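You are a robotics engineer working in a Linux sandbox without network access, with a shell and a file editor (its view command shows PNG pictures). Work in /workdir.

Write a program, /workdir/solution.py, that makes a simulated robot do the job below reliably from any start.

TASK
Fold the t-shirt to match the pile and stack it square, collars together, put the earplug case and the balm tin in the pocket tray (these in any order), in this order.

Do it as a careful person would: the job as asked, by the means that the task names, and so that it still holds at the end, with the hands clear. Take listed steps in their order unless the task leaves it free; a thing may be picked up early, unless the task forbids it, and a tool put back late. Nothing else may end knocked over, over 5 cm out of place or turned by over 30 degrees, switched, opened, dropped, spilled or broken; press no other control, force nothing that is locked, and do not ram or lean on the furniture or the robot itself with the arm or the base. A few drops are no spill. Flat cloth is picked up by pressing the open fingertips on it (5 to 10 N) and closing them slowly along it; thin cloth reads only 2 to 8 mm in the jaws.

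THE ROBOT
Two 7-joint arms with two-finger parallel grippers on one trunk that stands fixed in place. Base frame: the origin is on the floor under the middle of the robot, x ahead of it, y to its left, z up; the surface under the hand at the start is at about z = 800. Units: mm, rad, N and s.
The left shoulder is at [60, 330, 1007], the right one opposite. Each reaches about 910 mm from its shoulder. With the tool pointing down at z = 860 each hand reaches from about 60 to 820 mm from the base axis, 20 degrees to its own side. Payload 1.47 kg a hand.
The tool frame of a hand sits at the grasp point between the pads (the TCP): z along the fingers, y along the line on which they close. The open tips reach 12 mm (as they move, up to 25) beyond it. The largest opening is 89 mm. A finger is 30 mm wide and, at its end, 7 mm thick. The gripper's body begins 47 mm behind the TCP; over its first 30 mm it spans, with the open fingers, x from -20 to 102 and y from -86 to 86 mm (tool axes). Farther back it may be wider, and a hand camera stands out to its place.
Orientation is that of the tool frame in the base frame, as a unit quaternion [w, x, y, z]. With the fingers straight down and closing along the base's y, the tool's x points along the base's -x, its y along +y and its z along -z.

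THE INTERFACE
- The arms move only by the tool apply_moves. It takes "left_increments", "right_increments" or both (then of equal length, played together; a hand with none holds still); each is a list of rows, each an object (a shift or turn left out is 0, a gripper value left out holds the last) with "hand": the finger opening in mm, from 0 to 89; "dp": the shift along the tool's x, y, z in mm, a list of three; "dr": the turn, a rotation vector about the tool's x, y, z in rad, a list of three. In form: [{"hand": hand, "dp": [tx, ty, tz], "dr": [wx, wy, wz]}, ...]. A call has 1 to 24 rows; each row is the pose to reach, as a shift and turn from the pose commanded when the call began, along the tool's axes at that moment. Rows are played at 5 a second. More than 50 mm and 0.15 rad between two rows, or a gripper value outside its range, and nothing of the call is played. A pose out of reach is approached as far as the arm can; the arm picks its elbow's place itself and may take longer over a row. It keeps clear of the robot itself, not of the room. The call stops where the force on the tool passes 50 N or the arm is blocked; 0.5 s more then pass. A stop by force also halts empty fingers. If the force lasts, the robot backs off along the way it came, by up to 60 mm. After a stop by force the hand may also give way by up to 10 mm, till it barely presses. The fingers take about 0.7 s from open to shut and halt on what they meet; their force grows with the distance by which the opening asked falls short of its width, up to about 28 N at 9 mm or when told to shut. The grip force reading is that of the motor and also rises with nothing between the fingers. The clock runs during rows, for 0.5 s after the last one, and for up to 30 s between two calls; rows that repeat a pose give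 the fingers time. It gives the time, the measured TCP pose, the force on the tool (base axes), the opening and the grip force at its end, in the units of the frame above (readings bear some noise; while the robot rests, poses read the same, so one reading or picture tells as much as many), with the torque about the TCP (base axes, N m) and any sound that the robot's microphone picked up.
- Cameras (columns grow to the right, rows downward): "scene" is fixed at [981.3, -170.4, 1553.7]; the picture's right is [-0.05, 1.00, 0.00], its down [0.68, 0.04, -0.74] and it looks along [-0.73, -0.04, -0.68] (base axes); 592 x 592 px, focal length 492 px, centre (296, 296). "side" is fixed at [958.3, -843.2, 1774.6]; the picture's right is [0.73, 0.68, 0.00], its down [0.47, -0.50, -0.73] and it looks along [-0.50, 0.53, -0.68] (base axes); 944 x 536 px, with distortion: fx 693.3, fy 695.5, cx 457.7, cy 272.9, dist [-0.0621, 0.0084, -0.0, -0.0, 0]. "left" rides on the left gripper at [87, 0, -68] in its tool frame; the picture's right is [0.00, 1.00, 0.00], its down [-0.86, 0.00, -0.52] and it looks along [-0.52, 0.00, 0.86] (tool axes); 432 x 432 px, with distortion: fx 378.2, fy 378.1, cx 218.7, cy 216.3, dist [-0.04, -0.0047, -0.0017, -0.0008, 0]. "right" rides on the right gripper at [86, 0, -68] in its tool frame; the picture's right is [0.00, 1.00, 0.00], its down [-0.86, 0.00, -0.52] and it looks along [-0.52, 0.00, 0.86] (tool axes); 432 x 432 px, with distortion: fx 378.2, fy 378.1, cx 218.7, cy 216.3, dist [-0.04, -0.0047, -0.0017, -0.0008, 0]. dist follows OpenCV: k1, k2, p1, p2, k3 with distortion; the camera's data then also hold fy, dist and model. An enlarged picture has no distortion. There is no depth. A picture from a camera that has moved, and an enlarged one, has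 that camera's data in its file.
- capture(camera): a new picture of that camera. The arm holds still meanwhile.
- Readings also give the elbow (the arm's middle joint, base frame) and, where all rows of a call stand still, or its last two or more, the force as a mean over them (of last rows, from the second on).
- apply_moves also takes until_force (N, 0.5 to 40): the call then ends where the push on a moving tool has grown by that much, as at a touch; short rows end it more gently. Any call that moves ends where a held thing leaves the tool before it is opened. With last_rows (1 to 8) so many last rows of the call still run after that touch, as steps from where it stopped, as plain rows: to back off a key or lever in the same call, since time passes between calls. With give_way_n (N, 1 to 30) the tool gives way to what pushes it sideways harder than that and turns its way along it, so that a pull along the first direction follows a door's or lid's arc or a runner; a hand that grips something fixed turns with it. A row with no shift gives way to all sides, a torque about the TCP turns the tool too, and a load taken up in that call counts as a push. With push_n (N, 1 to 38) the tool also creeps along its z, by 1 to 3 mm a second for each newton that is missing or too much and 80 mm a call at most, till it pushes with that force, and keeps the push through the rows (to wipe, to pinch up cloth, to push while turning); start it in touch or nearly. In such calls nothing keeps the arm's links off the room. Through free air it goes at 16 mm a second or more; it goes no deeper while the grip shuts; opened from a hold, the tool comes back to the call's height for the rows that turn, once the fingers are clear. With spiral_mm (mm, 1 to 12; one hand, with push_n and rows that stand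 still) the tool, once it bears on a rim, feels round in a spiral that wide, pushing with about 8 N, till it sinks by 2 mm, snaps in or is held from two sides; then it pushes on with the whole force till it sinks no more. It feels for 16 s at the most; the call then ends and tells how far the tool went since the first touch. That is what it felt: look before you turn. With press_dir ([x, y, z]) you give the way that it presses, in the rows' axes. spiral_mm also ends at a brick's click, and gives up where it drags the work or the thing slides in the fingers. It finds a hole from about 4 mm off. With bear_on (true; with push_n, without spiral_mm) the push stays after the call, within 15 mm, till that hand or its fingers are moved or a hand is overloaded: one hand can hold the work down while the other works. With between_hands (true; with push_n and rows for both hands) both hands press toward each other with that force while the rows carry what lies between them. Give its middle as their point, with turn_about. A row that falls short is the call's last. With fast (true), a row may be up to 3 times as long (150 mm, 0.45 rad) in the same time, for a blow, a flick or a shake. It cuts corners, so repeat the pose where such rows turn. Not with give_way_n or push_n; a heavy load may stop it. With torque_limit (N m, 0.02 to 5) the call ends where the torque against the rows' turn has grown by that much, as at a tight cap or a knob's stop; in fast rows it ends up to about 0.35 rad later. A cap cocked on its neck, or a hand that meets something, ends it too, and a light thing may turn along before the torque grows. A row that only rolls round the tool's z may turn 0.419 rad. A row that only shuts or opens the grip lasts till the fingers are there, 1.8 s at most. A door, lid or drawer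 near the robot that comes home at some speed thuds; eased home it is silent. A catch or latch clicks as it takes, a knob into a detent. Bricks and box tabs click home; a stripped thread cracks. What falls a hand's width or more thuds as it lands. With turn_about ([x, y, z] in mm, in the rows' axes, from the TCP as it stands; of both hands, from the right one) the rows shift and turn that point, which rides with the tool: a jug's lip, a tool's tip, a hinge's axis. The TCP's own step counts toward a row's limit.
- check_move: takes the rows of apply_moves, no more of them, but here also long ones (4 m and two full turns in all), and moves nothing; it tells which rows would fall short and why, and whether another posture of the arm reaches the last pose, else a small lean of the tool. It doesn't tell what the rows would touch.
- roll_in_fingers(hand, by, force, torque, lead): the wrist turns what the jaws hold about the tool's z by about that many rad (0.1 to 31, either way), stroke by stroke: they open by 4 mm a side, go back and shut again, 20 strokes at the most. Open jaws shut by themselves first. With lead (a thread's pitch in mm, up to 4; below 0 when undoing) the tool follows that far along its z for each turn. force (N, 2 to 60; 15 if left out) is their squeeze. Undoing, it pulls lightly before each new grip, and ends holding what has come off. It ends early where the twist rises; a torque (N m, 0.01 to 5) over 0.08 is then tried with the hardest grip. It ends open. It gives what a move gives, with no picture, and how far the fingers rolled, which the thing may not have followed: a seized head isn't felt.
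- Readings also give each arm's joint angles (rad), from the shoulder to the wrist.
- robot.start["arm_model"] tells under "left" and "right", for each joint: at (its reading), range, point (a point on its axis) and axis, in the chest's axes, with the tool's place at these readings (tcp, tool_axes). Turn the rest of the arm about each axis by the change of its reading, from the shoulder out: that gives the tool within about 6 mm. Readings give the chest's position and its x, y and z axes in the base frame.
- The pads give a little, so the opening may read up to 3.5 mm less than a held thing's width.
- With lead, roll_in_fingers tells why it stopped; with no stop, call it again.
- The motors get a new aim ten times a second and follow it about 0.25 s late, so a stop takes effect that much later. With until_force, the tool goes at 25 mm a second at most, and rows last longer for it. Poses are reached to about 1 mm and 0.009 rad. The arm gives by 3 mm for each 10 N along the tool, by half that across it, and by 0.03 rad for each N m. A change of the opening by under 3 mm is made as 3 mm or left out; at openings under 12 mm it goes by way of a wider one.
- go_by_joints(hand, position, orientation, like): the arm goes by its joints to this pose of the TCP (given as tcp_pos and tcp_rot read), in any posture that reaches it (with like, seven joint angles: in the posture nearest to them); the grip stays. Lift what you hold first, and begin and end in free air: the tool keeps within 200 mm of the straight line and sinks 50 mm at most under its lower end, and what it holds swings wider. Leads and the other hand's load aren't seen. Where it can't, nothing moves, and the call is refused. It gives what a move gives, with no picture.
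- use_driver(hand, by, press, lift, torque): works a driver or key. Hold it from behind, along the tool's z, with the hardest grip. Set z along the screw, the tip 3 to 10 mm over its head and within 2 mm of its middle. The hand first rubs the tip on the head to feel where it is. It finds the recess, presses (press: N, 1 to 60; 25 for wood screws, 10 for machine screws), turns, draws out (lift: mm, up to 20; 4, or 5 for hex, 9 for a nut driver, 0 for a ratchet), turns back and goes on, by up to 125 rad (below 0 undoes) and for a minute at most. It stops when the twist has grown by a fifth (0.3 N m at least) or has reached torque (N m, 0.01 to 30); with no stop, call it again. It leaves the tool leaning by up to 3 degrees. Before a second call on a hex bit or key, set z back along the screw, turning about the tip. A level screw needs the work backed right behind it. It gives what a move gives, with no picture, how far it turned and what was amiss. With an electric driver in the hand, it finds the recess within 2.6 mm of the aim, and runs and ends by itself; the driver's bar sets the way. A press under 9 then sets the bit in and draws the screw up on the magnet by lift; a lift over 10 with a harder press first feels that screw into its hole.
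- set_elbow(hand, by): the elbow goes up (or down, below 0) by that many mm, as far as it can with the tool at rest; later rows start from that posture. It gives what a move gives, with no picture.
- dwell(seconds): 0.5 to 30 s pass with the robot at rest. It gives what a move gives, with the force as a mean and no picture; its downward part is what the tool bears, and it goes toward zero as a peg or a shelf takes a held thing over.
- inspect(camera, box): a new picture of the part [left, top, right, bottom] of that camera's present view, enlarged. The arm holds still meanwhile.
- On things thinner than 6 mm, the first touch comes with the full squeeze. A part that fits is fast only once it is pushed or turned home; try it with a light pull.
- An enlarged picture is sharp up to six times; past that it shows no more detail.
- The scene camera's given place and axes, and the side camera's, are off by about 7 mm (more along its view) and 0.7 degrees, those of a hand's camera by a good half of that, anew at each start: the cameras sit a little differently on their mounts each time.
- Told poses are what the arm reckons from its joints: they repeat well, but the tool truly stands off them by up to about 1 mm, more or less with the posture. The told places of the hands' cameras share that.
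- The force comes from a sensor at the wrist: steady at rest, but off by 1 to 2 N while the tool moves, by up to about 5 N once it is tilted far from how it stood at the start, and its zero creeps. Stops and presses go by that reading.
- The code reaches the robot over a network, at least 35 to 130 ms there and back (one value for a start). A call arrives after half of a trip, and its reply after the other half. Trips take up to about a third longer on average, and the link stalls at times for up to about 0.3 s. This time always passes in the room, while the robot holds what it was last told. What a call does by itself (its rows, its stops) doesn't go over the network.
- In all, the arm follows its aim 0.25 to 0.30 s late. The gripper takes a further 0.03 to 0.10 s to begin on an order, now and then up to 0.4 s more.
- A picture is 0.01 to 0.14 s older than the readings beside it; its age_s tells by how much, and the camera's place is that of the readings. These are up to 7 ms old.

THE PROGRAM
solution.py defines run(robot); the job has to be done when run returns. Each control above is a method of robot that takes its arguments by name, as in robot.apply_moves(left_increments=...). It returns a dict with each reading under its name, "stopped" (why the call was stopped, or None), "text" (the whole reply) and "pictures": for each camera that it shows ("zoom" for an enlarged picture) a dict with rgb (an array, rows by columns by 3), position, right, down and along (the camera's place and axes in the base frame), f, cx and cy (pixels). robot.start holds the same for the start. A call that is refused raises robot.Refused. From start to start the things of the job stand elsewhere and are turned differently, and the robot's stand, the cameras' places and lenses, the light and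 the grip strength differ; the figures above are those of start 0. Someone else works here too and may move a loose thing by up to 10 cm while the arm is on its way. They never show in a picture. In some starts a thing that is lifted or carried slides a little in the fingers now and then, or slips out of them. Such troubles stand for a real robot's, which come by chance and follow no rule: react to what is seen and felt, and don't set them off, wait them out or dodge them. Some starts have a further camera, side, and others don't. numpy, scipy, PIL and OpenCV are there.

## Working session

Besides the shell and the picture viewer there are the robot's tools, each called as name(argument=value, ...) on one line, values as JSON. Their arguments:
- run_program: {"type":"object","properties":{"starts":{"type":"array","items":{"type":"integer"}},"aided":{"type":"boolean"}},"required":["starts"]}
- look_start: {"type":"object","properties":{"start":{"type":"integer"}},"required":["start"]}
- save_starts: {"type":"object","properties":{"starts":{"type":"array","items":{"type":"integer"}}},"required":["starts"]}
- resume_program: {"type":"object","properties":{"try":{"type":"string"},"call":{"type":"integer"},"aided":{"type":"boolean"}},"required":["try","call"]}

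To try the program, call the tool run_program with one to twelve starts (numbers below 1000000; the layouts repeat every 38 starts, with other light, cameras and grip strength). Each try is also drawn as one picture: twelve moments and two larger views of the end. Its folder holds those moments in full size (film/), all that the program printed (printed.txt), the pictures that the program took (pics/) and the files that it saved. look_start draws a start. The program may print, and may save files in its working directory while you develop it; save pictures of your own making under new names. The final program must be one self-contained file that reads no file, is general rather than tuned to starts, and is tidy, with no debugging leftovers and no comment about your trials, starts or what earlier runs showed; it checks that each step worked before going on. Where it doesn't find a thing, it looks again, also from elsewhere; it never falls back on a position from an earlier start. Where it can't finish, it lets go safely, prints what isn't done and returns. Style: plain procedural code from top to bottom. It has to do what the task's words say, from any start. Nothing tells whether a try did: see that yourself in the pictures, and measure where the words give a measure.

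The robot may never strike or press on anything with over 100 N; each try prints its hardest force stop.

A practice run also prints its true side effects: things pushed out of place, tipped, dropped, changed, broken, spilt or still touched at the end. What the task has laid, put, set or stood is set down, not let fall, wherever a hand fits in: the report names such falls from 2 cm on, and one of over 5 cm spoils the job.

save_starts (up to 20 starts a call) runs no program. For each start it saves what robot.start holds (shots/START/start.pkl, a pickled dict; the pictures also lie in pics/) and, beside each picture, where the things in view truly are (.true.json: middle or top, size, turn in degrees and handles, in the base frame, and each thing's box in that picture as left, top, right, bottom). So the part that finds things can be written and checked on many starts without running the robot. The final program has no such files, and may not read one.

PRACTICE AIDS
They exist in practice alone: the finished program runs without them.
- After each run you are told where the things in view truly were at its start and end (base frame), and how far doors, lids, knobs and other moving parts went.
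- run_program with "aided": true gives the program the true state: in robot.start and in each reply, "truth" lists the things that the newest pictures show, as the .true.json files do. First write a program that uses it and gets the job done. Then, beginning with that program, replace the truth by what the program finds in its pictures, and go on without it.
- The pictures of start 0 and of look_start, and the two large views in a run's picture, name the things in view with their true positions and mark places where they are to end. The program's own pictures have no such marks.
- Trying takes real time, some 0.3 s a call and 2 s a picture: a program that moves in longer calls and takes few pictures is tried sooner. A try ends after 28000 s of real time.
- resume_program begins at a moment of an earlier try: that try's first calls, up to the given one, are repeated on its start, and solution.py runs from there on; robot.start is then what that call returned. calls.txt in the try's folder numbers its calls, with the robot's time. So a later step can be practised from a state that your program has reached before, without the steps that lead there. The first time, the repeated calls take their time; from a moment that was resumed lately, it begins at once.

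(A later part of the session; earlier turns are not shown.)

```bash
cd /workdir; cat my/dev.py; cat my/e4.py
```

```text
import os, pickle, time
np.set_printoptions(precision=0, suppress=True, linewidth=200)
DRILL = {0:(737,-40),1:(737,-90),2:(687,-40),3:(787,10),4:(787,-40),5:(787,10),6:(737,-140),7:(787,-90),8:(837,-190),9:(837,-40),10:(737,-190),11:(787,-190),12:(687,-40),13:(837,-190),14:(737,10),15:(837,-40),16:(787,-40),17:(737,-90),18:(787,-190),19:(787,-190),20:(737,-90),21:(737,-40),22:(837,-190),23:(687,-40),24:(787,-140),25:(787,-140),26:(787,-40),27:(687,10),28:(787,-140),29:(737,-140),30:(837,-90),31:(687,-40),32:(737,-140),33:(787,-40),34:(737,-140),35:(787,-40),36:(787,-140),37:(787,-190)}
D = {'n': 0, 't0': time.time(), 'calls': 0}
def start_no(): return int(os.getcwd().split('start')[-1])
def log(*a):
    with open('log.txt', 'a') as f: print('[%.0f %.1f]' % (time.time() - D['t0'], S['now']['time'] if 'now' in S else 0), *a, file=f)
def trace(r):
    extra = [l.strip()[:160] for l in r['text'].split('\n') if 'reach' in l or 'sound' in l or 'short' in l]
    log('   ', *['%s%s F%s g%.1f' % (h[0], np.array(r[h + '_tcp_pos']), np.array(r[h + '_force']), r[h + '_finger_gap']) for h in HANDS], r['stopped'] or '', *extra)
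def keep(r, key, name):
    cam = {k: (np.asarray(v, float) if k in ('position', 'right', 'down', 'along') else v) for k, v in r['pictures'][key].items()}
    D['n'] += 1; D['truth'] = r.get('truth')
    d = dict(cam, truth=r.get('truth'), readings={k: v for k, v in S['now'].items() if k not in ('pictures', 'arm_model')})
    pickle.dump(d, open('p%02d_%s_%s.pkl' % (D['n'], D.get('tag', ''), name), 'wb'))
    return cam
def photo(camera): return keep(S['robot'].capture(camera=camera), camera, camera)
def zoom(camera, box): return keep(S['robot'].inspect(camera=camera, box=[int(b) for b in box]), 'zoom', 'z' + camera)
def truth(name='blue crew t-shirt'):
    for t in D.get('truth') or []:
        if t['name'] == name: return t
def shirt(cam=None):
    if cam: photo(cam)
    for c in ('scene', 'left', 'right'):
        if truth() is None: photo(c)
    t = truth(); log('truth', {k: t[k] for k in ('centre', 'own_corners', 'neck', 'lies_open', 'top_z')}); return t
def stage(tag): D['tag'] = tag; log('=====', tag)
def begin(robot):
    S['robot'] = robot; note(robot.start, True); load_arms(robot.start); D['truth'] = robot.start.get('truth')

WIDTH, LENGTH = 477.0, 650.0
def T(u, v): return S['origin'] + [u, v]
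def park_left(): move(left=([380, 300, 1120], tool(-30, 15), 89))
def trail(motion, deg): return spin(at(way(motion + 90), 0), deg)

def air_grab(idx):
    R = tool(-80, 75); z = R[:, 2]
    g = np.array(shirt('left')['own_corners'][idx]) + [0, 0, 15] + 5 * z
    carry(left=(g - 90 * z, R, 89))
    g = np.array(shirt('left')['own_corners'][idx]) + [0, 0, 15] + 3 * z
    play({'left': route(30, left=(g, R))['left'] + closing((g, R), 89)})
    if gap('left') < 1: raise Trouble('air grab missed')

def get_cuffs(P):
    stage('heap')
    c = np.array(shirt('scene')['centre'])
    swing_to('left', [400, 330, 1150], tool(-80, 100))
    swing_to('right', [480, -500, 1100], tool(30, 10))
    look_down(c[:2], 450, 30)
    g = at(c, 890)
    carry(right=(at(c, 1010), tool(90), 60))
    play({'right': route(right=(g, tool(90)))['right'] + closing((g, tool(90)), 60)})
    M = np.array([430, max(T(0, -250)[1], -380)])
    carry(right=[(at(c, 1050), None), (at(M, 1350), tool(28))])
    stage('air')
    air_grab(3)
    stage('layB')
    a, b, A0, A1, yaw = {1: ((220, -520), (220, -40), (170, -150), (150, 210), -15), 2: ((420, -450), (50, -140), (280, -90), (0, 130), 35),
                         3: ((30, -480), (390, -170), (0, -150), (250, 100), -20)}[P['B']]
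    a, b, A0, A1 = T(*a), T(*b), T(*A0), T(*A1); d = heading(b - a)
    l = S['left'][0]
    carry(left=[(l + [0, 110, 150], None), (at(A0, 1230), tool(-80, 70)), (at((A0 + A1) / 2, 1130), tool(-80, 60)), (at(A1, 1080), tool(-80, 50))],
          right=[(None, None), (at(a, 1225), tool(yaw)), (at((a + b) / 2, 1010), tool(yaw)), (at(b, 880), tool(yaw))])
    let_go('right', opening=70, back=90)
    cam = look_down(a + 60 * way(d) + [-50, 0], 430)
    p = np.array(shirt()['own_corners'][2][:2])
    rgb, cloth = plan_view([cam], TABLE + 4)
    pts = GRID[cloth == 1]; pts = pts[(np.linalg.norm(pts - p, axis=1) < 120) & (pts[:, 1] > T(0, -535)[1])]
    if len(pts): log('B truth', p, 'vision', pts[np.argmin(pts @ way(d))])
    inward = heading(pts[np.linalg.norm(pts - p, axis=1) < 60].mean(0) - p) if len(pts) and (np.linalg.norm(pts - p, axis=1) < 60).any() else d
    yaw = pinch(60, right=(p + 14 * way(inward), TABLE + 3, inward))['right']
    return 1 if abs(wrap(yaw - inward)) < 90 else -1

def lay_by_cuffs(side):
    stage('spread')
    th = 6; e, n = way(th), way(th + 90); half = 330
    for u in range(480, 380, -10):
        end = T(u, -235); p = at(end - half * n, 885)
        if stretch('right', p, lean('right', p, tool(90 * side))) <= REACH + 1 and np.linalg.norm(p - shoulder('right')) < 860: break
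    def pair(s, z, half, pl, pr):
        c = end + s * e
        return (at(c + half * n, z), tool(th - 90, pl)), (at(c - half * n, z), tool(th + 90 * side, pr * side))
    def go(*w, **kw):
        w = [pair(*x) for x in w]; return dict(left=[x[0] for x in w], right=[x[1] for x in w])
    s0 = max(-550, 170 - end[0])
    r = S['right'][0]; l, rr = pair(s0 + 120, 1330, 280, 50, 40)
    carry(left=[(None, None), l], right=[(r + [0, 0, 120], None), rr])
    reply = play(route(5, **go((s0 + 120, 1330, 360, 50, 40))), until_force=3)
    half = np.linalg.norm(S['left'][0] - S['right'][0]) / 2 - 6
    log('half', half, 'end u', u); photo('scene')
    stage('lay1')
    carry(**go((s0, 1310, half, 50, 40), (-310, 1090, half, 55, 30), (-120, 930, half, 60, 15), (0, 880, half, 60, 5)))
    let_go('left', 'right')
    move(left=[(S['left'][0] + [-60, 60, 30], None), ([380, 300, 1120], tool(-30, 15), 89)], right=[(S['right'][0] + [-30, 0, 80], None), (at(T(250, -350), 1250), tool(20, 30), 89)])
    return end, th

def measure_flat(chord, th):
    S['expect'] = ('flat', chord, th)
    cams = [look_down(T(330, -270), 640, 0), look_down(T(60, -270), 640, 0)]
    shirt()
    rgb, cloth = plan_view(cams, TABLE + 3)
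    o = chord - 280 * way(th)
    L = edge(cloth, o, th + 90, (-120, 130), 120, 330); R = edge(cloth, o, th - 90, (-130, 120), 120, 330)
    th = (L[1] + R[1]) / 2; n = way(th + 90); width = (L[0] - R[0]) @ n
    H = edge(cloth, o, th + 180, (-190, 190), 60, 330)
    mid = (meet(L, H) + meet(R, H)) / 2
    log('flat', L, R, H, 'width %.0f th %.1f hem u %.0f to chord %.0f' % (width, th, mid[0] - T(0, 0)[0], (chord - mid) @ way(th)))
    if abs(width - WIDTH) > 40 or abs(wrap(L[1] - R[1] - 180)) > 10: raise Trouble('not flat')
    if mid[0] - T(0, 0)[0] < 15: mid = mid + ((chord - mid) @ way(th) - 470) * way(th)
    return mid, th, width

def cross_fold(hem, th, width, P):
    stage('lay2')
    c = hem + 288 * way(th); half = width / 2 - 24
    yaws = pinch(P['open'], left=(c + half * way(th + 90), TABLE + 3, th + 90), right=(c - half * way(th + 90), TABLE + 3, th + 90))
    far = np.clip((T(0, 0)[0] - 207) / 150, 0, 1)
    th2, end = (10, T(55 - 25 * far, -265)) if P['arr'] == 1 else (45 - 10 * far, T(125 - 25 * far, -342 + 15 * far))
    def pair(c, t, z, tilt=0):
        return {h: (at(c + s * half * way(t + 90), z), trail(t + 180, tilt) @ tool(yaws[h] + t - th)) for h, s in (('left', 1), ('right', -1))}
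    e = way(th2)
    w = [pair(c, th, 1000), pair(c + [0, 0], (th + th2) / 2, 1210), pair(end + 375 * e, th2, 1205)]
    carry(**{h: [x[h] for x in w] for h in HANDS}); photo('scene')
    w = [pair(end + 350 * e, th2, 1160), pair(end + 200 * e, th2, 1010, 15), pair(end + 60 * e, th2, 885, 35), pair(end, th2, 842, 40)]
    carry(**{h: [x[h] for x in w] for h in HANDS})
    let_go('left', 'right')
    move(left=[(S['left'][0] + [0, 0, 80], None), ([380, 300, 1120], tool(-30, 15), 89)], right=[(S['right'][0] + [0, 0, 80], None), (at(T(150, -300), 1250), tool(0, 30), 89)])
    return end, th2

def neck_points(cloth, spine, th):
    out = []
    for lo, hi in ((45, 125), (-125, -45)):
        across = np.arange(lo, hi, 2.0); d = rim(cloth, spine, th, across, 250, 460)
        if np.isnan(d).all(): raise Trouble('no neck')
        k = d > np.nanmax(d) - 3; out.append((across[k].mean(), np.nanmax(d)))
    return np.array(out)

def measure_folded(spine, th):
    S['expect'] = ('cross', spine, th)
    c = spine + 190 * way(th)
    cams = [look_down(c + [-130, 0], 640, 0), look_down(c + [100, 0], 640, 0)]
    shirt()
    rgb, cloth = plan_view(cams, TABLE + 6)
    E = edge(cloth, c, th + 180, (-170, 170), 100, 270); th = wrap(E[1] - 180); n = way(th + 90)
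    spine = E[0] + ((spine - E[0]) @ n) * n
    N = neck_points(cloth, spine, th)
    sides = [np.nanmedian(rim(cloth, spine + 30 * way(th), th + s, np.arange(-15, 15, 2.0), 100, 320)) for s in (90, -90)]
    log('folded', E, 'neck', N.tolist(), 'sides', sides)
    off = N[:, 0].mean() if abs(N[0, 0] - N[1, 0] - 160) < 25 else np.nan_to_num((sides[0] - sides[1]) / 2)
    return spine + off * n, th, N[:, 1].mean()

def side_fold(spine, th, chest, P):
    stage('jp')
    s1, s2 = 25, float(np.clip(min(LENGTH - chest - 12, chest - 36 - 20), 240, 300))
    o = spine + 143 * way(th + 90)
    S_ = {'left': s1, 'right': s2} if P['arr'] == 1 else {'left': s2, 'right': s1}
    yaws = pinch(P['open'], **{h: (o + S_[h] * way(th), TABLE + 6, th) for h in HANDS})
    far = np.clip((T(0, 0)[0] - 207) / 150, 0, 1)
    th3, end = (-15, T(60 - 10 * far, -70 + 55 * far)) if P['arr'] == 1 else (P['th3'], T(30, -370))
    def pair(o, t, z, tilt=0):
        return {h: (at(o + S_[h] * way(t), z), trail(t + 90, tilt * (0.3 if h == 'right' and P['arr'] == 1 else 1)) @ tool(yaws[h] + t - th)) for h in HANDS}
    r = way(th3 - 90)
    w = [pair(o - 100 * way(th + 90), th, 980), pair(o - 150 * way(th + 90), (th + th3) / 2, 1200), pair(end + 110 * r, th3, 1305)]
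    carry(**{h: [x[h] for x in w] for h in HANDS}); photo('scene')
    w = [pair(end + 125 * r, th3, 1265), pair(end + 189 * r, th3, 1185), pair(end + (286 + P['over']) * r, th3, 1090)]
    carry(25, **{h: [x[h] for x in w] for h in HANDS}); photo('scene')
    w = [pair(end + 190 * r, th3, 1010, 10), pair(end + 60 * r, th3, 890, 30), pair(end + 5 * r, th3, 846, 35)]
    carry(35, **{h: [x[h] for x in w] for h in HANDS})
    let_go('left', 'right')
    move(left=[(S['left'][0] + [0, 0, 80], None), ([380, 300, 1120], tool(-30, 15), 89)], right=[(S['right'][0] + [-30, -40, 80], None), (at(T(150, -300), 1200), tool(0, 30), 89)])
    return end + 143 * r + 180 * way(th3), th3

def measure_packet(c, th, z, height=520):
    cams = [look_down(c + [-60, 0], height)]
    rgb, cloth = plan_view(cams, z)
    L = edge(cloth, c, th + 90, (-120, 130), 60, 260); R = edge(cloth, c, th - 90, (-130, 120), 60, 260); H = edge(cloth, c, th + 180, (-110, 110), 80, 280)
    th = wrap((wrap(L[1] - 90 - th) + wrap(R[1] + 90 - th) + wrap(H[1] - 180 - th)) / 3 + th)
    spine = (meet(L, H) + meet(R, H)) / 2; width = (L[0] - R[0]) @ way(th + 90)
    N = neck_points(cloth, spine, th)
    log('packet', L, R, H, 'width %.0f' % width, 'neck', N.tolist())
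    return spine, th, width, N[:, 1].mean()

def stack(c, th, P):
    stage('drag')
    S['expect'] = ('pile', T(251, -685), 0)
    pile, pth, pw, pl = measure_packet(T(251, -685), 0, TABLE + 36)
    S['expect'] = ('packet', c, th)
    spine, th, w, l = measure_packet(c, th, TABLE + 10); shirt()
    s = 165
    a = spine + s * way(th) + (w / 2 - 18) * way(th - 90); b = pile + s * way(pth) + (w / 2 - 18) * way(pth - 90)
    if P['grip'] == 1: yaw = pinch(70, right=(a + 4 * way(th - 90), TABLE + 10, th))['right']
    else: yaw = pinch(50, right=(a, TABLE + 14, th + 90))['right']
    z = TABLE + P['lift'] + 24; side = way(th - 90)
    m = a + 120 * way((th - 90 + heading(b - a)) / 2); y1 = yaw + (pth - th) / 2; y2 = yaw + pth - th
    carry(30, right=[(at(m, z), tool(y1)), (at((m + b) / 2, z), tool(y2))]); photo('scene')
    carry(30, right=[(at(b + 50 * way(pth + 90), z), tool(y2)), (at(b, TABLE + 40 + 40), tool(y2))])
    let_go('right')
    move(right=(S['right'][0] + [0, 0, 100], None))
    look_down(pile + 120 * way(pth), 520); shirt(); photo('scene')
    move(right=(at(pile + [0, 330], 1000), tool(-80, 80))); photo('right')

VAR = {40: dict(B=1, open=60, arr=1, over=0, grip=1, lift=70), 50: dict(B=2, open=45, arr=2, th3=60, over=0, grip=2, lift=70),
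       38: dict(B=3, open=60, arr=1, over=15, grip=2, lift=110), 59: dict(B=1, open=45, arr=2, th3=80, over=15, grip=1, lift=110),
       39: dict(B=2, open=60, arr=1, over=0, grip=1, lift=110), 42: dict(B=3, open=45, arr=1, over=0, grip=2, lift=70),
       52: dict(B=2, open=60, arr=2, th3=60, over=0, grip=1, lift=70), 46: dict(B=1, open=60, arr=1, over=15, grip=2, lift=70),
       62: dict(B=2, open=45, arr=1, over=15, grip=1, lift=70), 47: dict(B=1, open=60, arr=2, th3=80, over=0, grip=2, lift=110)}
def run(robot):
    begin(robot); k = start_no(); P = VAR[k]; log(k, P)
    S['origin'] = np.array(DRILL[k % 38]) - [480., 0]
    try:
        side = get_cuffs(P)
        chord, th = lay_by_cuffs(side)
        hem, th, width = measure_flat(chord, th)
        spine, th = cross_fold(hem, th, width, P)
        spine, th, chest = measure_folded(spine, th)
        c, th = side_fold(spine, th, chest, P)
        stack(c, th, P)
    except (Trouble, robot.Refused) as e:
        log('TROUBLE', e); photo('scene'); photo('left'); photo('right')
    except Exception:
        import traceback; log(traceback.format_exc())
    raise SystemExit
```

```bash
cd /workdir; cat my/mock.py; cat my/e5.py; cat my/pv.py; cat my/mm.py
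```

```text
import warnings; warnings.simplefilter('ignore')
import sys, os, pickle, numpy as np, cv2, shutil
from scipy.spatial.transform import Rotation
src=open(sys.argv[1]).read()
def one(k):
    G={}; d=f'/tmp/mock/m_start{k}'; shutil.rmtree(d,ignore_errors=True); os.makedirs(d); os.chdir(d); exec(src,G)
    st=pickle.load(open(f'/workdir/shots/{k%38}/start.pkl','rb')); S=G['S']; way=G['way']
    o=np.array(G['DRILL'][k%38])-[480.,0]
    class R:
        class Refused(Exception): pass
        def __init__(s):
            s.start=st; s.t=0; s.pose={}; s.gap={'left':89,'right':89}; s.q={}; s.worst={}
            for h in ('left','right'):
                q=st[h+'_tcp_rot']; s.pose[h]=(np.array(st[h+'_tcp_pos']),Rotation.from_quat([*q[1:],q[0]]).as_matrix())
        def reply(s,stop=None):
            r={'time':s.t,'stopped':stop,'text':''}
            for h,(p,Rm) in s.pose.items():
                q=Rotation.from_matrix(Rm).as_quat(); low=(p+Rm[:,2]*G['tip'](s.gap[h]))[2]-15*abs(Rm[2,0])
                r.update({h+'_tcp_pos':p.tolist(),h+'_tcp_rot':[q[3],*q[:3]],h+'_force':[0,0,max(0,806-low)*3],h+'_finger_gap':max(s.gap[h],4),h+'_grip_force':0})
            return r
        def warn(s,key,v,msg):
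            key=(G['D'].get('tag'),key)
            if key not in s.worst or v>s.worst[key][0]: s.worst[key]=(v,msg)
        def check(s):
            pts={}
            for h,(p,Rm) in s.pose.items():
                x=G['stretch'](h,p,Rm)
                if x>640: s.warn('reach '+h,x,'%.0f at %s'%(x,p.round()))
                w=45+s.gap[h]/2; loc=[[a,b,c] for a in (-20,20) for b in (-w,0,w) for c in (-47,-77,-110)]+[[a,b,c] for a in (50,102) for b in (-25,25) for c in (-55,-85,-115)]+[[a,b,c] for a in (-45,45) for b in (-45,45) for c in (-160,-210,-260)]+[[0,0,0],[0,0,20]]
                P=p+np.array(loc)@Rm.T
                u=P[:,0]-o[0]; v=P[:,1]-o[1]; rad=np.where(u<480,4,35)
                dd=np.hypot(np.hypot(v,P[:,2]-1007)-rad,np.maximum(430-u,0)); dd=np.minimum(dd,np.sqrt(np.maximum(545-u,0)**2+np.maximum(abs(v)-38,0)**2+np.maximum(P[:,2]-1000,0)**2))
                if dd.min()<45: s.warn('drill '+h,-dd.min(),'%.0f at %s'%(dd.min(),p.round()))
                if P[:-2,2].min()<815: s.warn('table '+h,-P[:-2,2].min(),'%.0f at %s'%(P[:-2,2].min(),p.round()))
        def apply_moves(s,**kw):
            base=dict(s.pose); n=0; stop=None
            for i in range(max(len(v) for k,v in kw.items() if k.endswith('increments'))):
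                for h in ('left','right'):
                    if h+'_increments' not in kw: continue
                    rows=kw[h+'_increments']; assert len(rows)<=24; r=rows[i]; p0,R0=base[h]
                    p=p0+R0@r['dp']; Rm=R0@Rotation.from_rotvec(r['dr']).as_matrix()
                    assert np.linalg.norm(p-s.pose[h][0])<=50 and G['angle_between'](Rm,s.pose[h][1])<=0.15
                    s.pose[h]=(p,Rm); s.gap[h]=r.get('hand',s.gap[h]); assert 0<=s.gap[h]<=89
                s.t+=0.2; s.check()
                if 'until_force' in kw and np.linalg.norm(s.pose['left'][0]-s.pose['right'][0])>650: stop='touch'; break
            s.t+=0.6; return s.reply(stop)
        def go_by_joints(s,hand,position,orientation,like=None):
            s.pose[hand]=(np.array(position),Rotation.from_quat([*orientation[1:],orientation[0]]).as_matrix()); s.t+=3; s.check(); return s.reply()
        def dwell(s,seconds): s.t+=seconds; return s.reply()
        def capture(s,camera):
            cam=dict(st['pictures'][camera]); T={'name':'blue crew t-shirt','centre':[o[0]+200,o[1]-450,845],'neck':[0,0,0],'lies_open':0,'top_z':0}
            m=s.pose['right'][0]; T['own_corners']=[(m+[0,70,-400]).tolist()]*4
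            if G['D'].get('tag')=='layB': T['own_corners']=[[m[0]+50,m[1],802]]*4
            if camera in s.pose:
                p,Rm=s.pose[camera]; cam.update(position=p+Rm@[87,0,-68],right=Rm@[0,1,0],down=Rm@[-.857,0,-.515],along=Rm@[-.515,0,.857])
                im=np.zeros((432,432,3),np.uint8); im[:]=(170,140,110)
                if 'expect' in S:
                    kind,c,th=S['expect']; z=803
                    if kind=='flat': half=[(-470,238),(-70,238),(0,340)]
                    elif kind=='cross': half=[(0,238),(110,238),(50,270),(180,345),(285,203),(362,80),(342,40)]
                    else: half=[(-180,143),(146,143),(182,80),(162,40)]; z=836 if kind=='pile' else 810
                    pts=[c+a*way(th)+b*way(th+90) for a,b in half+[(a,-b) for a,b in half[::-1]]]
                    cv2.fillPoly(im,[np.rint(G['project'](cam,[[*q,z] for q in pts])).astype(np.int32)],(50,70,120))
                cam['rgb']=im
            return {'pictures':{camera:cam},'truth':[T],'stopped':None,'text':''}
    r=R()
    try: G['run'](r)
    except SystemExit: pass
    L=open('log.txt').read()
    print(k,G['DRILL'][k%38],'t=%.0f'%r.t,*[f'\n   {a} {b[1]}' for a,b in r.worst.items()], L[L.index('Traceback'):] if 'Traceback' in L else '', L[L.index('TROUBLE'):][:100] if 'TROUBLE' in L else '')
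for k in sys.argv[2:]: one(int(k))

def T(u, v): return S['origin'] + [u, v]
def slabs(c):
    look_down(c, 520)
    t = sorted([(x['centre'][2], x['centre'][:2], x['yaw']) for x in D['truth'] if 'folded' in x['name']]); log('SLABS', t)
    return np.array(t[-1][1]), t[-1][2] + 90
def run(robot):
    begin(robot); k = start_no(); V = k // 38; S['origin'] = np.array(DRILL[k % 38]) - [480., 0]
    try:
        move(left=([380, 300, 1120], tool(-30, 15), 89))
        swing_to('right', [480, -500, 1100], tool(0, 10))
        c, th = slabs(T(251, -685))
        if V == 1:
            for N, d in ((3, 180), (10, 0), (25, 180)):
                R = tool(-90); p = fingers_on(c, 842, R, 89)
                carry(right=[(p + [0, 0, 60], R, 89), (p, R)]); log('press', N)
                play({'right': [(p, R, None)] * 8}, push_n=N); note(S['now'], True); p = S['right'][0]
                play(route(8, right=(p + at(40 * way(d), 0), R)), push_n=N); note(S['now'], True)
                move(right=(S['right'][0] + [0, 0, 60], None)); c, th = slabs(c)
        if V == 2:
            for depth in (2, 12):
                corner = c - 175 * way(th) - 137 * way(th + 90); R = tool(th + 45); p = at(corner + depth * way(th + 45), 828)
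                carry(right=[(p + [0, 0, 90], R, 85), (p, R)]); log('clamp', depth)
                play({'right': [(p + [0, 0, .6 * (-1) ** i], R, g) for i, g in enumerate([70, 60, 50, 40, 30, 20, 10, 0, 0, 0])]}); photo('right')
                move(10, right=(p + at(30 * way(th - 135), 0), R)); move(right=[(None, None, 85)] * 3 + [(S['right'][0] + [0, 0, 90], None)]); c, th = slabs(c)
        if V == 3:
            for slant, turn in ((-15, 0), (-28, 0), (0, -15)):
                R = tool(th); a = c - 205 * way(th); p = at(a, 818)
                carry(right=[(p + [0, 0, 90], R, 89), (p, R)]); log('push', slant, turn)
                carry(20, right=[(at(a + 15 * way(th), 818), R), (at(a + 15 * way(th) + 50 * way(th + slant), 818), tool(th + turn))])
                log('tcp', S['right'][0]); move(right=[(S['right'][0] - at(15 * way(th), 0), None), (S['right'][0] + [-15, 0, 90], None)]); c, th = slabs(c)
            move(right=(at(c - 330 * way(th), 900), tool(th - 20, 50))); photo('right')
    except (Trouble, robot.Refused) as e: log('TROUBLE', e)
    except Exception:
        import traceback; log(traceback.format_exc())
    raise SystemExit
# pv.py out cols scale  run:glob[,glob] ...   plan view mosaics in table frame
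import sys,glob,pickle,os
exec(open('/workdir/my/core.py').read()); exec(open('/workdir/my/dev.py').read())
from PIL import Image
out,cols,sc=sys.argv[1],int(sys.argv[2]),float(sys.argv[3]); u0,u1,v0,v1,z=map(float,sys.argv[4].split(',')); ims=[]
for a in sys.argv[5:]:
    run,pats=a.split(':'); fs=[f for p in pats.split(',') for f in sorted(glob.glob(f'/workdir/runs/{run}/{p}.pkl'))]
    o=np.array(DRILL[int(run.split('start')[1])%38])-[480.,0]; res=2/sc
    X,Y=np.meshgrid(np.arange(u1,u0,-res)+o[0],np.arange(v1,v0,-res)+o[1],indexing='ij'); G=np.dstack([X,Y])
    im=np.zeros(X.shape+(3,),np.uint8); best=np.full(X.shape,np.inf)
    for f in fs:
        c=pickle.load(open(f,'rb')); uv=project(c,np.dstack([G,np.full_like(X,z)])).astype(np.float32)
        off=np.linalg.norm(G-c['position'][:2],axis=-1)+1000*(cv2.remap(unhidden(c),uv,None,cv2.INTER_NEAREST)==0); use=off<best
        im[use]=cv2.remap(c['rgb'],uv,None,cv2.INTER_CUBIC)[use]; best[use]=off[use]
    im=np.clip(255*(im/max(np.percentile(im,97),1))**0.85,0,255).astype(np.uint8)
    for u in range(0,int(u1),100):
        for v in range(int(np.ceil(v0/100))*100,int(v1),100): cv2.circle(im,(int((v1-v)/res),int((u1-u)/res)),1,(255,0,0),-1)
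    cv2.putText(im,run.replace('_start',' ')+' '+pats[:18],(3,13),0,0.45,(255,255,0),1); ims.append(im)
while len(ims)%cols: ims.append(ims[0]*0)
Image.fromarray(np.vstack([np.hstack(ims[i:i+cols]) for i in range(0,len(ims),cols)])).save(out)
import sys, numpy as np, cv2, pickle, os
from PIL import Image
out=sys.argv[1]; cols=int(sys.argv[2]); H=int(sys.argv[3]); ims=[]
for f in sys.argv[4:]:
    im=pickle.load(open(f,'rb'))['rgb'] if f.endswith('pkl') else np.array(Image.open(f).convert('RGB'))
    s=H/im.shape[0]
    im=cv2.resize(im,None,fx=s,fy=s,interpolation=cv2.INTER_AREA if s<1 else cv2.INTER_CUBIC).copy()
    cv2.putText(im,os.path.basename(f)[:-4],(3,14),0,0.5,(255,255,0),1); ims.append(im)
rows=[np.hstack(ims[i:i+cols]) for i in range(0,len(ims),cols)]
W=max(r.shape[1] for r in rows)
Image.fromarray(np.vstack([np.pad(r,((0,0),(0,W-r.shape[1]),(0,0))) for r in rows])).save(out)
```

View /workdir/start0/pics/000_scene.png

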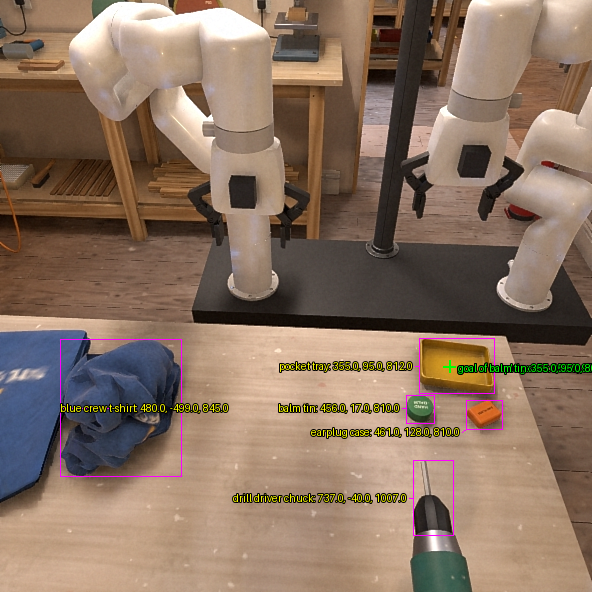

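```bash
cd /workdir; ls runs/011_start38 runs/011_start62; cat runs/011_start62/log.txt | cut -c1-220 | head -150
```

```text
runs/011_start38:
calls.txt
film
film.png
log.txt
p01_heap_scene.pkl
p02_heap_right.pkl
p03_air_left.pkl
p04_air_left.pkl
p05_layB_right.pkl
p06_spread_scene.pkl
p07_lay1_right.pkl
p08_lay1_right.pkl
p09_lay2_scene.pkl
p10_lay2_right.pkl
p11_lay2_right.pkl
p12_jp_scene.pkl
p13_jp_scene.pkl
p14_drag_right.pkl
p15_drag_right.pkl
p16_drag_scene.pkl
p17_drag_right.pkl
p18_drag_scene.pkl
p19_drag_right.pkl
pics
printed.txt
solution.py

runs/011_start62:
calls.txt
film
film.png
log.txt
p01_heap_scene.pkl
p02_heap_right.pkl
p03_air_left.pkl
p04_air_left.pkl
p05_layB_right.pkl
p06_spread_scene.pkl
p07_lay1_right.pkl
p08_lay1_right.pkl
p09_lay2_scene.pkl
p10_lay2_right.pkl
p11_lay2_right.pkl
p12_jp_scene.pkl
p13_jp_scene.pkl
p14_drag_right.pkl
p15_drag_right.pkl
p16_drag_scene.pkl
p17_drag_right.pkl
p18_drag_scene.pkl
p19_drag_right.pkl
pics
printed.txt
solution.py
[0 0.0] 62 {'B': 2, 'open': 45, 'arr': 1, 'over': 15, 'grip': 1, 'lift': 70}
[0 0.0] ===== heap
[2 0.0] truth {'centre': [480.0, -587.0, 845.0], 'own_corners': [[372.0, -594.0, 808.0], [491.0, -580.0, 801.0], [376.0, -650.0, 801.0], [408.0, -526.0, 801.0]], 'neck': [607.0, -620.0, 803.0], 'lies_open': 0.11, 'top_z'
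[22 12.3]     l[ 400.  330. 1150.] F[-0.  2. -1.] g88.7 r[ 446. -606. 1147.] F[-0.  0. -0.] g88.7 
[27 14.8]     l[ 400.  330. 1150.] F[-1.  2. -1.] g88.7 r[ 480. -586. 1012.] F[0. 0. 0.] g59.8 
[90 17.2]     l[ 400.  330. 1150.] F[-0.  2. -1.] g88.7 r[ 479. -588.  894.] F[-0.  0.  1.] g7.5 
[186 20.6]     l[ 400.  330. 1150.] F[-1.  2. -1.] g88.7 r[ 429. -379. 1351.] F[ 0. -0. -1.] g7.1 
[186 20.6] ===== air
[191 20.6] truth {'centre': [445.0, -375.0, 1133.0], 'own_corners': [[403.0, -340.0, 1051.0], [350.0, -410.0, 1016.0], [462.0, -438.0, 930.0], [430.0, -303.0, 960.0]], 'neck': [522.0, -403.0, 1002.0], 'lies_open': 0.09, 
[247 23.9]     l[ 414. -222.  998.] F[-0.  1. -1.] g88.7 r[ 429. -380. 1350.] F[-0. -0. -1.] g7.1 
[249 23.9] truth {'centre': [447.0, -377.0, 1133.0], 'own_corners': [[408.0, -341.0, 1050.0], [348.0, -399.0, 1015.0], [461.0, -445.0, 931.0], [439.0, -317.0, 958.0]], 'neck': [525.0, -416.0, 1003.0], 'lies_open': 0.09, 
[300 27.2]     l[ 435. -308.  975.] F[-0.  1. -1.] g6.1 r[ 429. -380. 1350.] F[ 0. -0. -1.] g7.1 
[300 27.2] ===== layB
[423 33.4]     l[ 406.  -88. 1116.] F[ 0.  1. -1.] g6.5 r[ 489. -391.  974.] F[0. 0. 0.] g7.1 
[451 35.0]     l[ 306.   -9. 1080.] F[ 0.  1. -1.] g6.5 r[ 357. -280.  880.] F[ 0.  0. -0.] g7.1 
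[476 37.0]     l[ 306.   -9. 1080.] F[ 0.  0. -1.] g6.1 r[ 357. -280.  993.] F[0. 0. 0.] g70.0 
[512 40.2]     l[ 306.   -9. 1080.] F[ 0.  1. -1.] g6.1 r[ 593. -536. 1128.] F[0. 0. 0.] g88.7 
[515 40.2] truth {'centre': [441.0, -249.0, 861.0], 'own_corners': [[545.0, -353.0, 802.0], [466.0, -413.0, 801.0], [681.0, -422.0, 801.0], [306.0, -6.0, 1063.0]], 'neck': [475.0, -108.0, 804.0], 'lies_open': 0.31, 'top_
[515 40.2] B truth [ 681. -422.] vision [ 684. -434.]
[515 40.2] pinch right [ 670. -414.] 803.0 ridge 145 yaw -35 pitch 0
[557 43.3]     l[ 306.   -9. 1080.] F[ 0.  1. -1.] g6.1 r[ 670. -413.  848.] F[ 0. -0.  0.] g59.8 
[578 45.1]     l[ 306.   -9. 1080.] F[ 0.  1. -1.] g6.1 r[ 670. -414.  824.] F[0. 0. 0.] g59.8 
[578 45.1] missing {'right': np.float64(7.7)}
[587 46.0]     l[ 306.   -9. 1080.] F[ 0.  1. -1.] g6.1 r[ 669. -414.  822.] F[ 0.  0. -0.] g59.8 
[587 46.0] missing {'right': np.float64(8.1)}
[596 46.8]     l[ 306.   -9. 1080.] F[ 0.  1. -1.] g6.1 r[ 670. -414.  821.] F[-1.  0.  3.] g59.8 
[596 46.8] missing {'right': np.float64(4.6)}
[627 49.3]     l[ 305.   -9. 1080.] F[ 0.  0. -1.] g6.1 r[ 669. -415.  825.] F[-2. -1.  8.] g4.1 
[627 49.3] ===== spread
[681 53.3]     l[ 328. -140. 1330.] F[-0.  0. -1.] g6.1 r[ 388. -698. 1331.] F[ 0.  0. -1.] g4.1 
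[729 57.1]     l[ 320.  -62. 1330.] F[ 1. -1. -1.] g6.1 r[ 396. -778. 1330.] F[-0.  2. -1.] g4.1 
[729 57.1] half 353.99999999999994 end u 480
[731 57.1] ===== lay1
[803 62.1]     l[749. -25. 880.] F[ 0. -0. -1.] g4.1 r[ 823. -727.  882.] F[-0.  1. -0.] g4.1 
[822 64.1]     l[742.  36. 939.] F[ 0.  1. -0.] g44.9 r[ 776. -706.  952.] F[ 0. -0.  0.] g44.9 
[828 68.1]     l[ 379.  300. 1120.] F[0. 0. 0.] g88.7 r[ 556. -490. 1251.] F[ 0.  0. -0.] g88.7 
[830 69.4]     l[ 379.  300. 1120.] F[ 0.  0. -0.] g88.7 r[ 597. -410. 1338.] F[0. 0. 0.] g88.7 
[833 71.3]     l[ 380.  300. 1120.] F[ 0.  0. -0.] g88.7 r[ 327. -410. 1337.] F[ 0. -0. -1.] g88.7 
[835 71.3] truth {'centre': [647.0, -398.0, 805.0], 'own_corners': [[289.0, -207.0, 787.0], [342.0, -664.0, 813.0], [871.0, -721.0, 804.0], [772.0, -31.0, 811.0]], 'neck': [721.0, -392.0, 802.0], 'lies_open': 0.8, 'top_z
[835 71.3] flat (array([ 481., -188.]), np.float64(95.2792201536762), np.float64(1.0)) (array([ 530., -659.]), np.float64(-81.70016352449909), np.float64(1.0)) (array([ 309., -428.]), np.float64(185.48616940675495), np.f
[835 71.3] ===== lay2
[835 71.3] pinch left [ 583. -200.] 803.0 ridge 97 yaw -83 pitch 12
[835 71.3] pinch right [ 633. -622.] 803.0 ridge 97 yaw -83 pitch 0
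[840 75.3]     l[ 581. -196.  851.] F[ 1.  0. -0.] g44.9 r[ 634. -622.  850.] F[ 0.  0. -0.] g45.2 
[849 76.4]     l[ 581. -195.  830.] F[ 0.  0. -0.] g44.9 r[ 633. -623.  827.] F[0. 0. 0.] g45.2 
[849 76.4] missing {'left': np.float64(8.0), 'right': np.float64(7.9)}
[858 77.2]     l[ 581. -196.  829.] F[0. 0. 2.] g45.2 r[ 633. -623.  826.] F[-1.  0.  3.] g45.6 
[858 77.2] missing {'left': np.float64(5.300000000000001), 'right': np.float64(4.9)}
[889 79.3]     l[ 580. -196.  829.] F[0. 1. 5.] g3.7 r[ 634. -623.  827.] F[0. 0. 5.] g4.4 
[940 83.1]     l[ 675. -131. 1206.] F[ 0.  1. -1.] g3.7 r[ 751. -549. 1206.] F[ 0.  0. -1.] g4.4 
[989 86.6]     l[ 348. -188.  873.] F[ 0.  1. -0.] g3.7 r[ 412. -609.  864.] F[ 1.  0. -0.] g4.4  left hand out of reach, approached as far as the arm can: row 13 (row 13: the arm would meet the other arm; short by 15.0 
[1009 89.4]     l[ 334. -191.  904.] F[-0.  1. -0.] g44.5 r[ 386. -614.  912.] F[ 0. -0.  0.] g44.5  left hand out of reach, approached as far as the arm can: row 5 (row 5: the arm would meet the other arm; short by 20.0
[1015 93.6]     l[ 381.  300. 1120.] F[ 0.  1. -0.] g88.7 r[ 456. -440. 1250.] F[0. 0. 0.] g88.7 
[1017 95.0]     l[ 381.  299. 1120.] F[ 0.  0. -0.] g88.7 r[ 362. -371. 1338.] F[1. 0. 0.] g88.7 
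[1022 97.7]     l[ 381.  299. 1120.] F[ 0.  0. -0.] g88.7 r[ 591. -371. 1339.] F[ 0. -0. -0.] g88.7 
[1024 97.7] truth {'centre': [541.0, -363.0, 808.0], 'own_corners': [[569.0, -126.0, 801.0], [645.0, -566.0, 802.0], [620.0, -618.0, 801.0], [591.0, -117.0, 801.0]], 'neck': [742.0, -330.0, 802.0], 'lies_open': 0.55, 'to
[1024 97.7] folded (array([ 374., -400.]), np.float64(188.70169006360956), np.float64(1.0)) neck [[80.0, 390.5], [-66.0, 394.5]] sides [np.float64(244.5), np.float64(242.5)]
[1024 97.7] ===== jp
[1024 97.7] pinch left [ 376. -249.] 806.0 ridge 9 yaw 9 pitch 0
[1024 97.7] pinch right [ 594. -215.] 806.0 ridge 9 yaw 9 pitch 0
[1038 102.7]     l[ 375. -249.  850.] F[ 0.  0. -0.] g45.2 r[ 594. -215.  852.] F[0. 0. 0.] g45.2 
[1048 103.9]     l[ 376. -249.  829.] F[ 0. -0.  2.] g45.2 r[ 594. -216.  831.] F[0. 0. 0.] g45.2 
[1048 103.9] missing {'left': np.float64(6.1), 'right': np.float64(7.6)}
[1060 104.7]     l[ 376. -249.  829.] F[ 0. -0.  3.] g45.2 r[ 594. -216.  829.] F[0. 0. 2.] g45.2 
[1060 104.7] missing {'left': np.float64(4.9), 'right': np.float64(5.9)}
[1070 105.5]     l[ 376. -249.  828.] F[-0. -0.  5.] g45.2 r[ 594. -215.  828.] F[-1. -0.  5.] g45.2 
[1070 105.5] missing {'left': np.float64(3.0), 'right': np.float64(3.0999999999999996)}
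[1111 107.5]     l[ 376. -251.  830.] F[0. 0. 8.] g6.5 r[ 596. -216.  830.] F[ 1. -2.  7.] g6.1 
[1171 111.2]     l[ 356. -287. 1303.] F[ 1.  1. -2.] g5.1 r[ 568. -343. 1306.] F[-0.  0. -1.] g4.8 
[1228 115.3]     l[ 307. -470. 1090.] F[ 0.  1. -1.] g4.8 r[ 519. -527. 1091.] F[ 0.  0. -0.] g4.8 
[1306 119.4]     l[ 384. -185.  845.] F[ 0.  0. -0.] g4.8 r[ 597. -241.  848.] F[-0. -0. -0.] g4.8 
[1322 121.2]     l[ 394. -146.  926.] F[ 0.  0. -1.] g44.9 r[ 599. -229.  938.] F[ 0. -0. -1.] g44.9 
[1326 124.6]     l[ 381.  299. 1120.] F[ 0.  0. -0.] g88.7 r[ 457. -439. 1200.] F[ 1. -0. -1.] g88.7 
[1326 124.6] ===== drag
[1330 127.7]     l[ 381.  300. 1120.] F[ 0.  0. -0.] g88.7 r[ 471. -794. 1219.] F[0. 0. 0.] g88.7 
[1331 127.7] packet (array([ 553., -732.]), np.float64(95.13451414918046), np.float64(1.0)) (array([  553., -1002.]), np.float64(-88.26225301119449), np.float64(1.0)) (array([ 377., -843.]), np.float64(180.96151721622005
[1334 131.2]     l[ 381.  300. 1120.] F[ 0.  0. -0.] g88.7 r[ 397. -354. 1217.] F[ 0.  0. -0.] g88.7 
[1336 131.2] packet (array([ 529., -218.]), np.float64(76.76821459113029), np.float64(1.0)) (array([ 492., -471.]), np.float64(-107.00503164654644), np.float64(0.7741935483870968)) (array([ 333., -299.]), np.float64(165.
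[1336 131.2] truth {'centre': [481.0, -341.0, 818.0], 'own_corners': [[581.0, -337.0, 815.0], [543.0, -327.0, 811.0], [540.0, -399.0, 802.0], [542.0, -416.0, 808.0]], 'neck': [670.0, -404.0, 802.0], 'lies_open': 0.28, 't
[1336 131.2] pinch right [ 464. -448.] 810.0 ridge -15 yaw -15 pitch 0
[1342 133.8]     l[ 381.  300. 1120.] F[ 0.  0. -0.] g88.7 r[ 464. -448.  851.] F[0. 0. 0.] g70.0 
[1353 134.8]     l[ 381.  300. 1120.] F[ 0.  0. -0.] g88.7 r[ 465. -448.  830.] F[0. 0. 2.] g70.4 
[1353 134.8] missing {'right': np.float64(5.800000000000001)}
[1362 135.6]     l[ 381.  300. 1120.] F[ 0.  0. -0.] g88.7 r[ 465. -448.  829.] F[0. 0. 4.] g70.4 
[1362 135.6] missing {'right': np.float64(3.5999999999999996)}
[1404 137.6]     l[ 381.  300. 1120.] F[ 0.  0. -0.] g88.7 r[ 465. -448.  834.] F[ 0. -1.  6.] g6.5 
[1467 141.0]     l[ 381.  300. 1120.] F[ 0.  1. -0.] g88.7 r[ 503. -771.  894.] F[ 0.  2. -1.] g6.1 
[1528 143.8]     l[ 381.  300. 1120.] F[ 1.  0. -0.] g88.7 r[ 548. -978.  881.] F[0. 1. 0.] g5.1 
[1553 145.8]     l[ 381.  300. 1120.] F[ 0.  0. -0.] g88.7 r[ 527. -952.  965.] F[ 0. -0.  0.] g45.2 
[1554 147.2]     l[ 381.  300. 1120.] F[ 0.  0. -0.] g88.7 r[ 527. -951. 1065.] F[1. 0. 0.] g45.2 
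[1557 149.3]     l[ 381.  300. 1120.] F[ 0.  0. -0.] g88.7 r[ 472. -841. 1218.] F[0. 0. 0.] g88.7 
[1559 149.3] truth {'centre': [540.0, -871.0, 857.0], 'own_corners': [[635.0, -852.0, 869.0], [597.0, -852.0, 848.0], [593.0, -786.0, 840.0], [614.0, -936.0, 864.0]], 'neck': [706.0, -874.0, 841.0], 'lies_open': 0.22, 't
[1563 152.0]     l[ 381.  300. 1120.] F[ 0.  0. -0.] g88.7 r[ 377. -547.  999.] F[ 1.  0. -0.] g88.7 
```

```bash
cd /workdir; python3 my/pv.py my/m1.png 4 1.0 -40,620,-900,200,806 011_start62:p07*,p08* 011_start62:p10*,p11* 011_start62:p14*,p15* 011_start62:p17* 011_start38:p07*,p08* 011_start38:p10*,p11* 011_start38:p14*,p15* 011_start38:p17*; python3 my/pv.py my/m1.png 2 1.0 -40,620,-900,200,806 011_start62:p07*,p08* 011_start62:p10*,p11* 011_start62:p14*,p15* 011_start62:p17* 011_start38:p07*,p08* 011_start38:p10*,p11* 011_start38:p14*,p15* 011_start38:p17*
```

```text
(no output)
```

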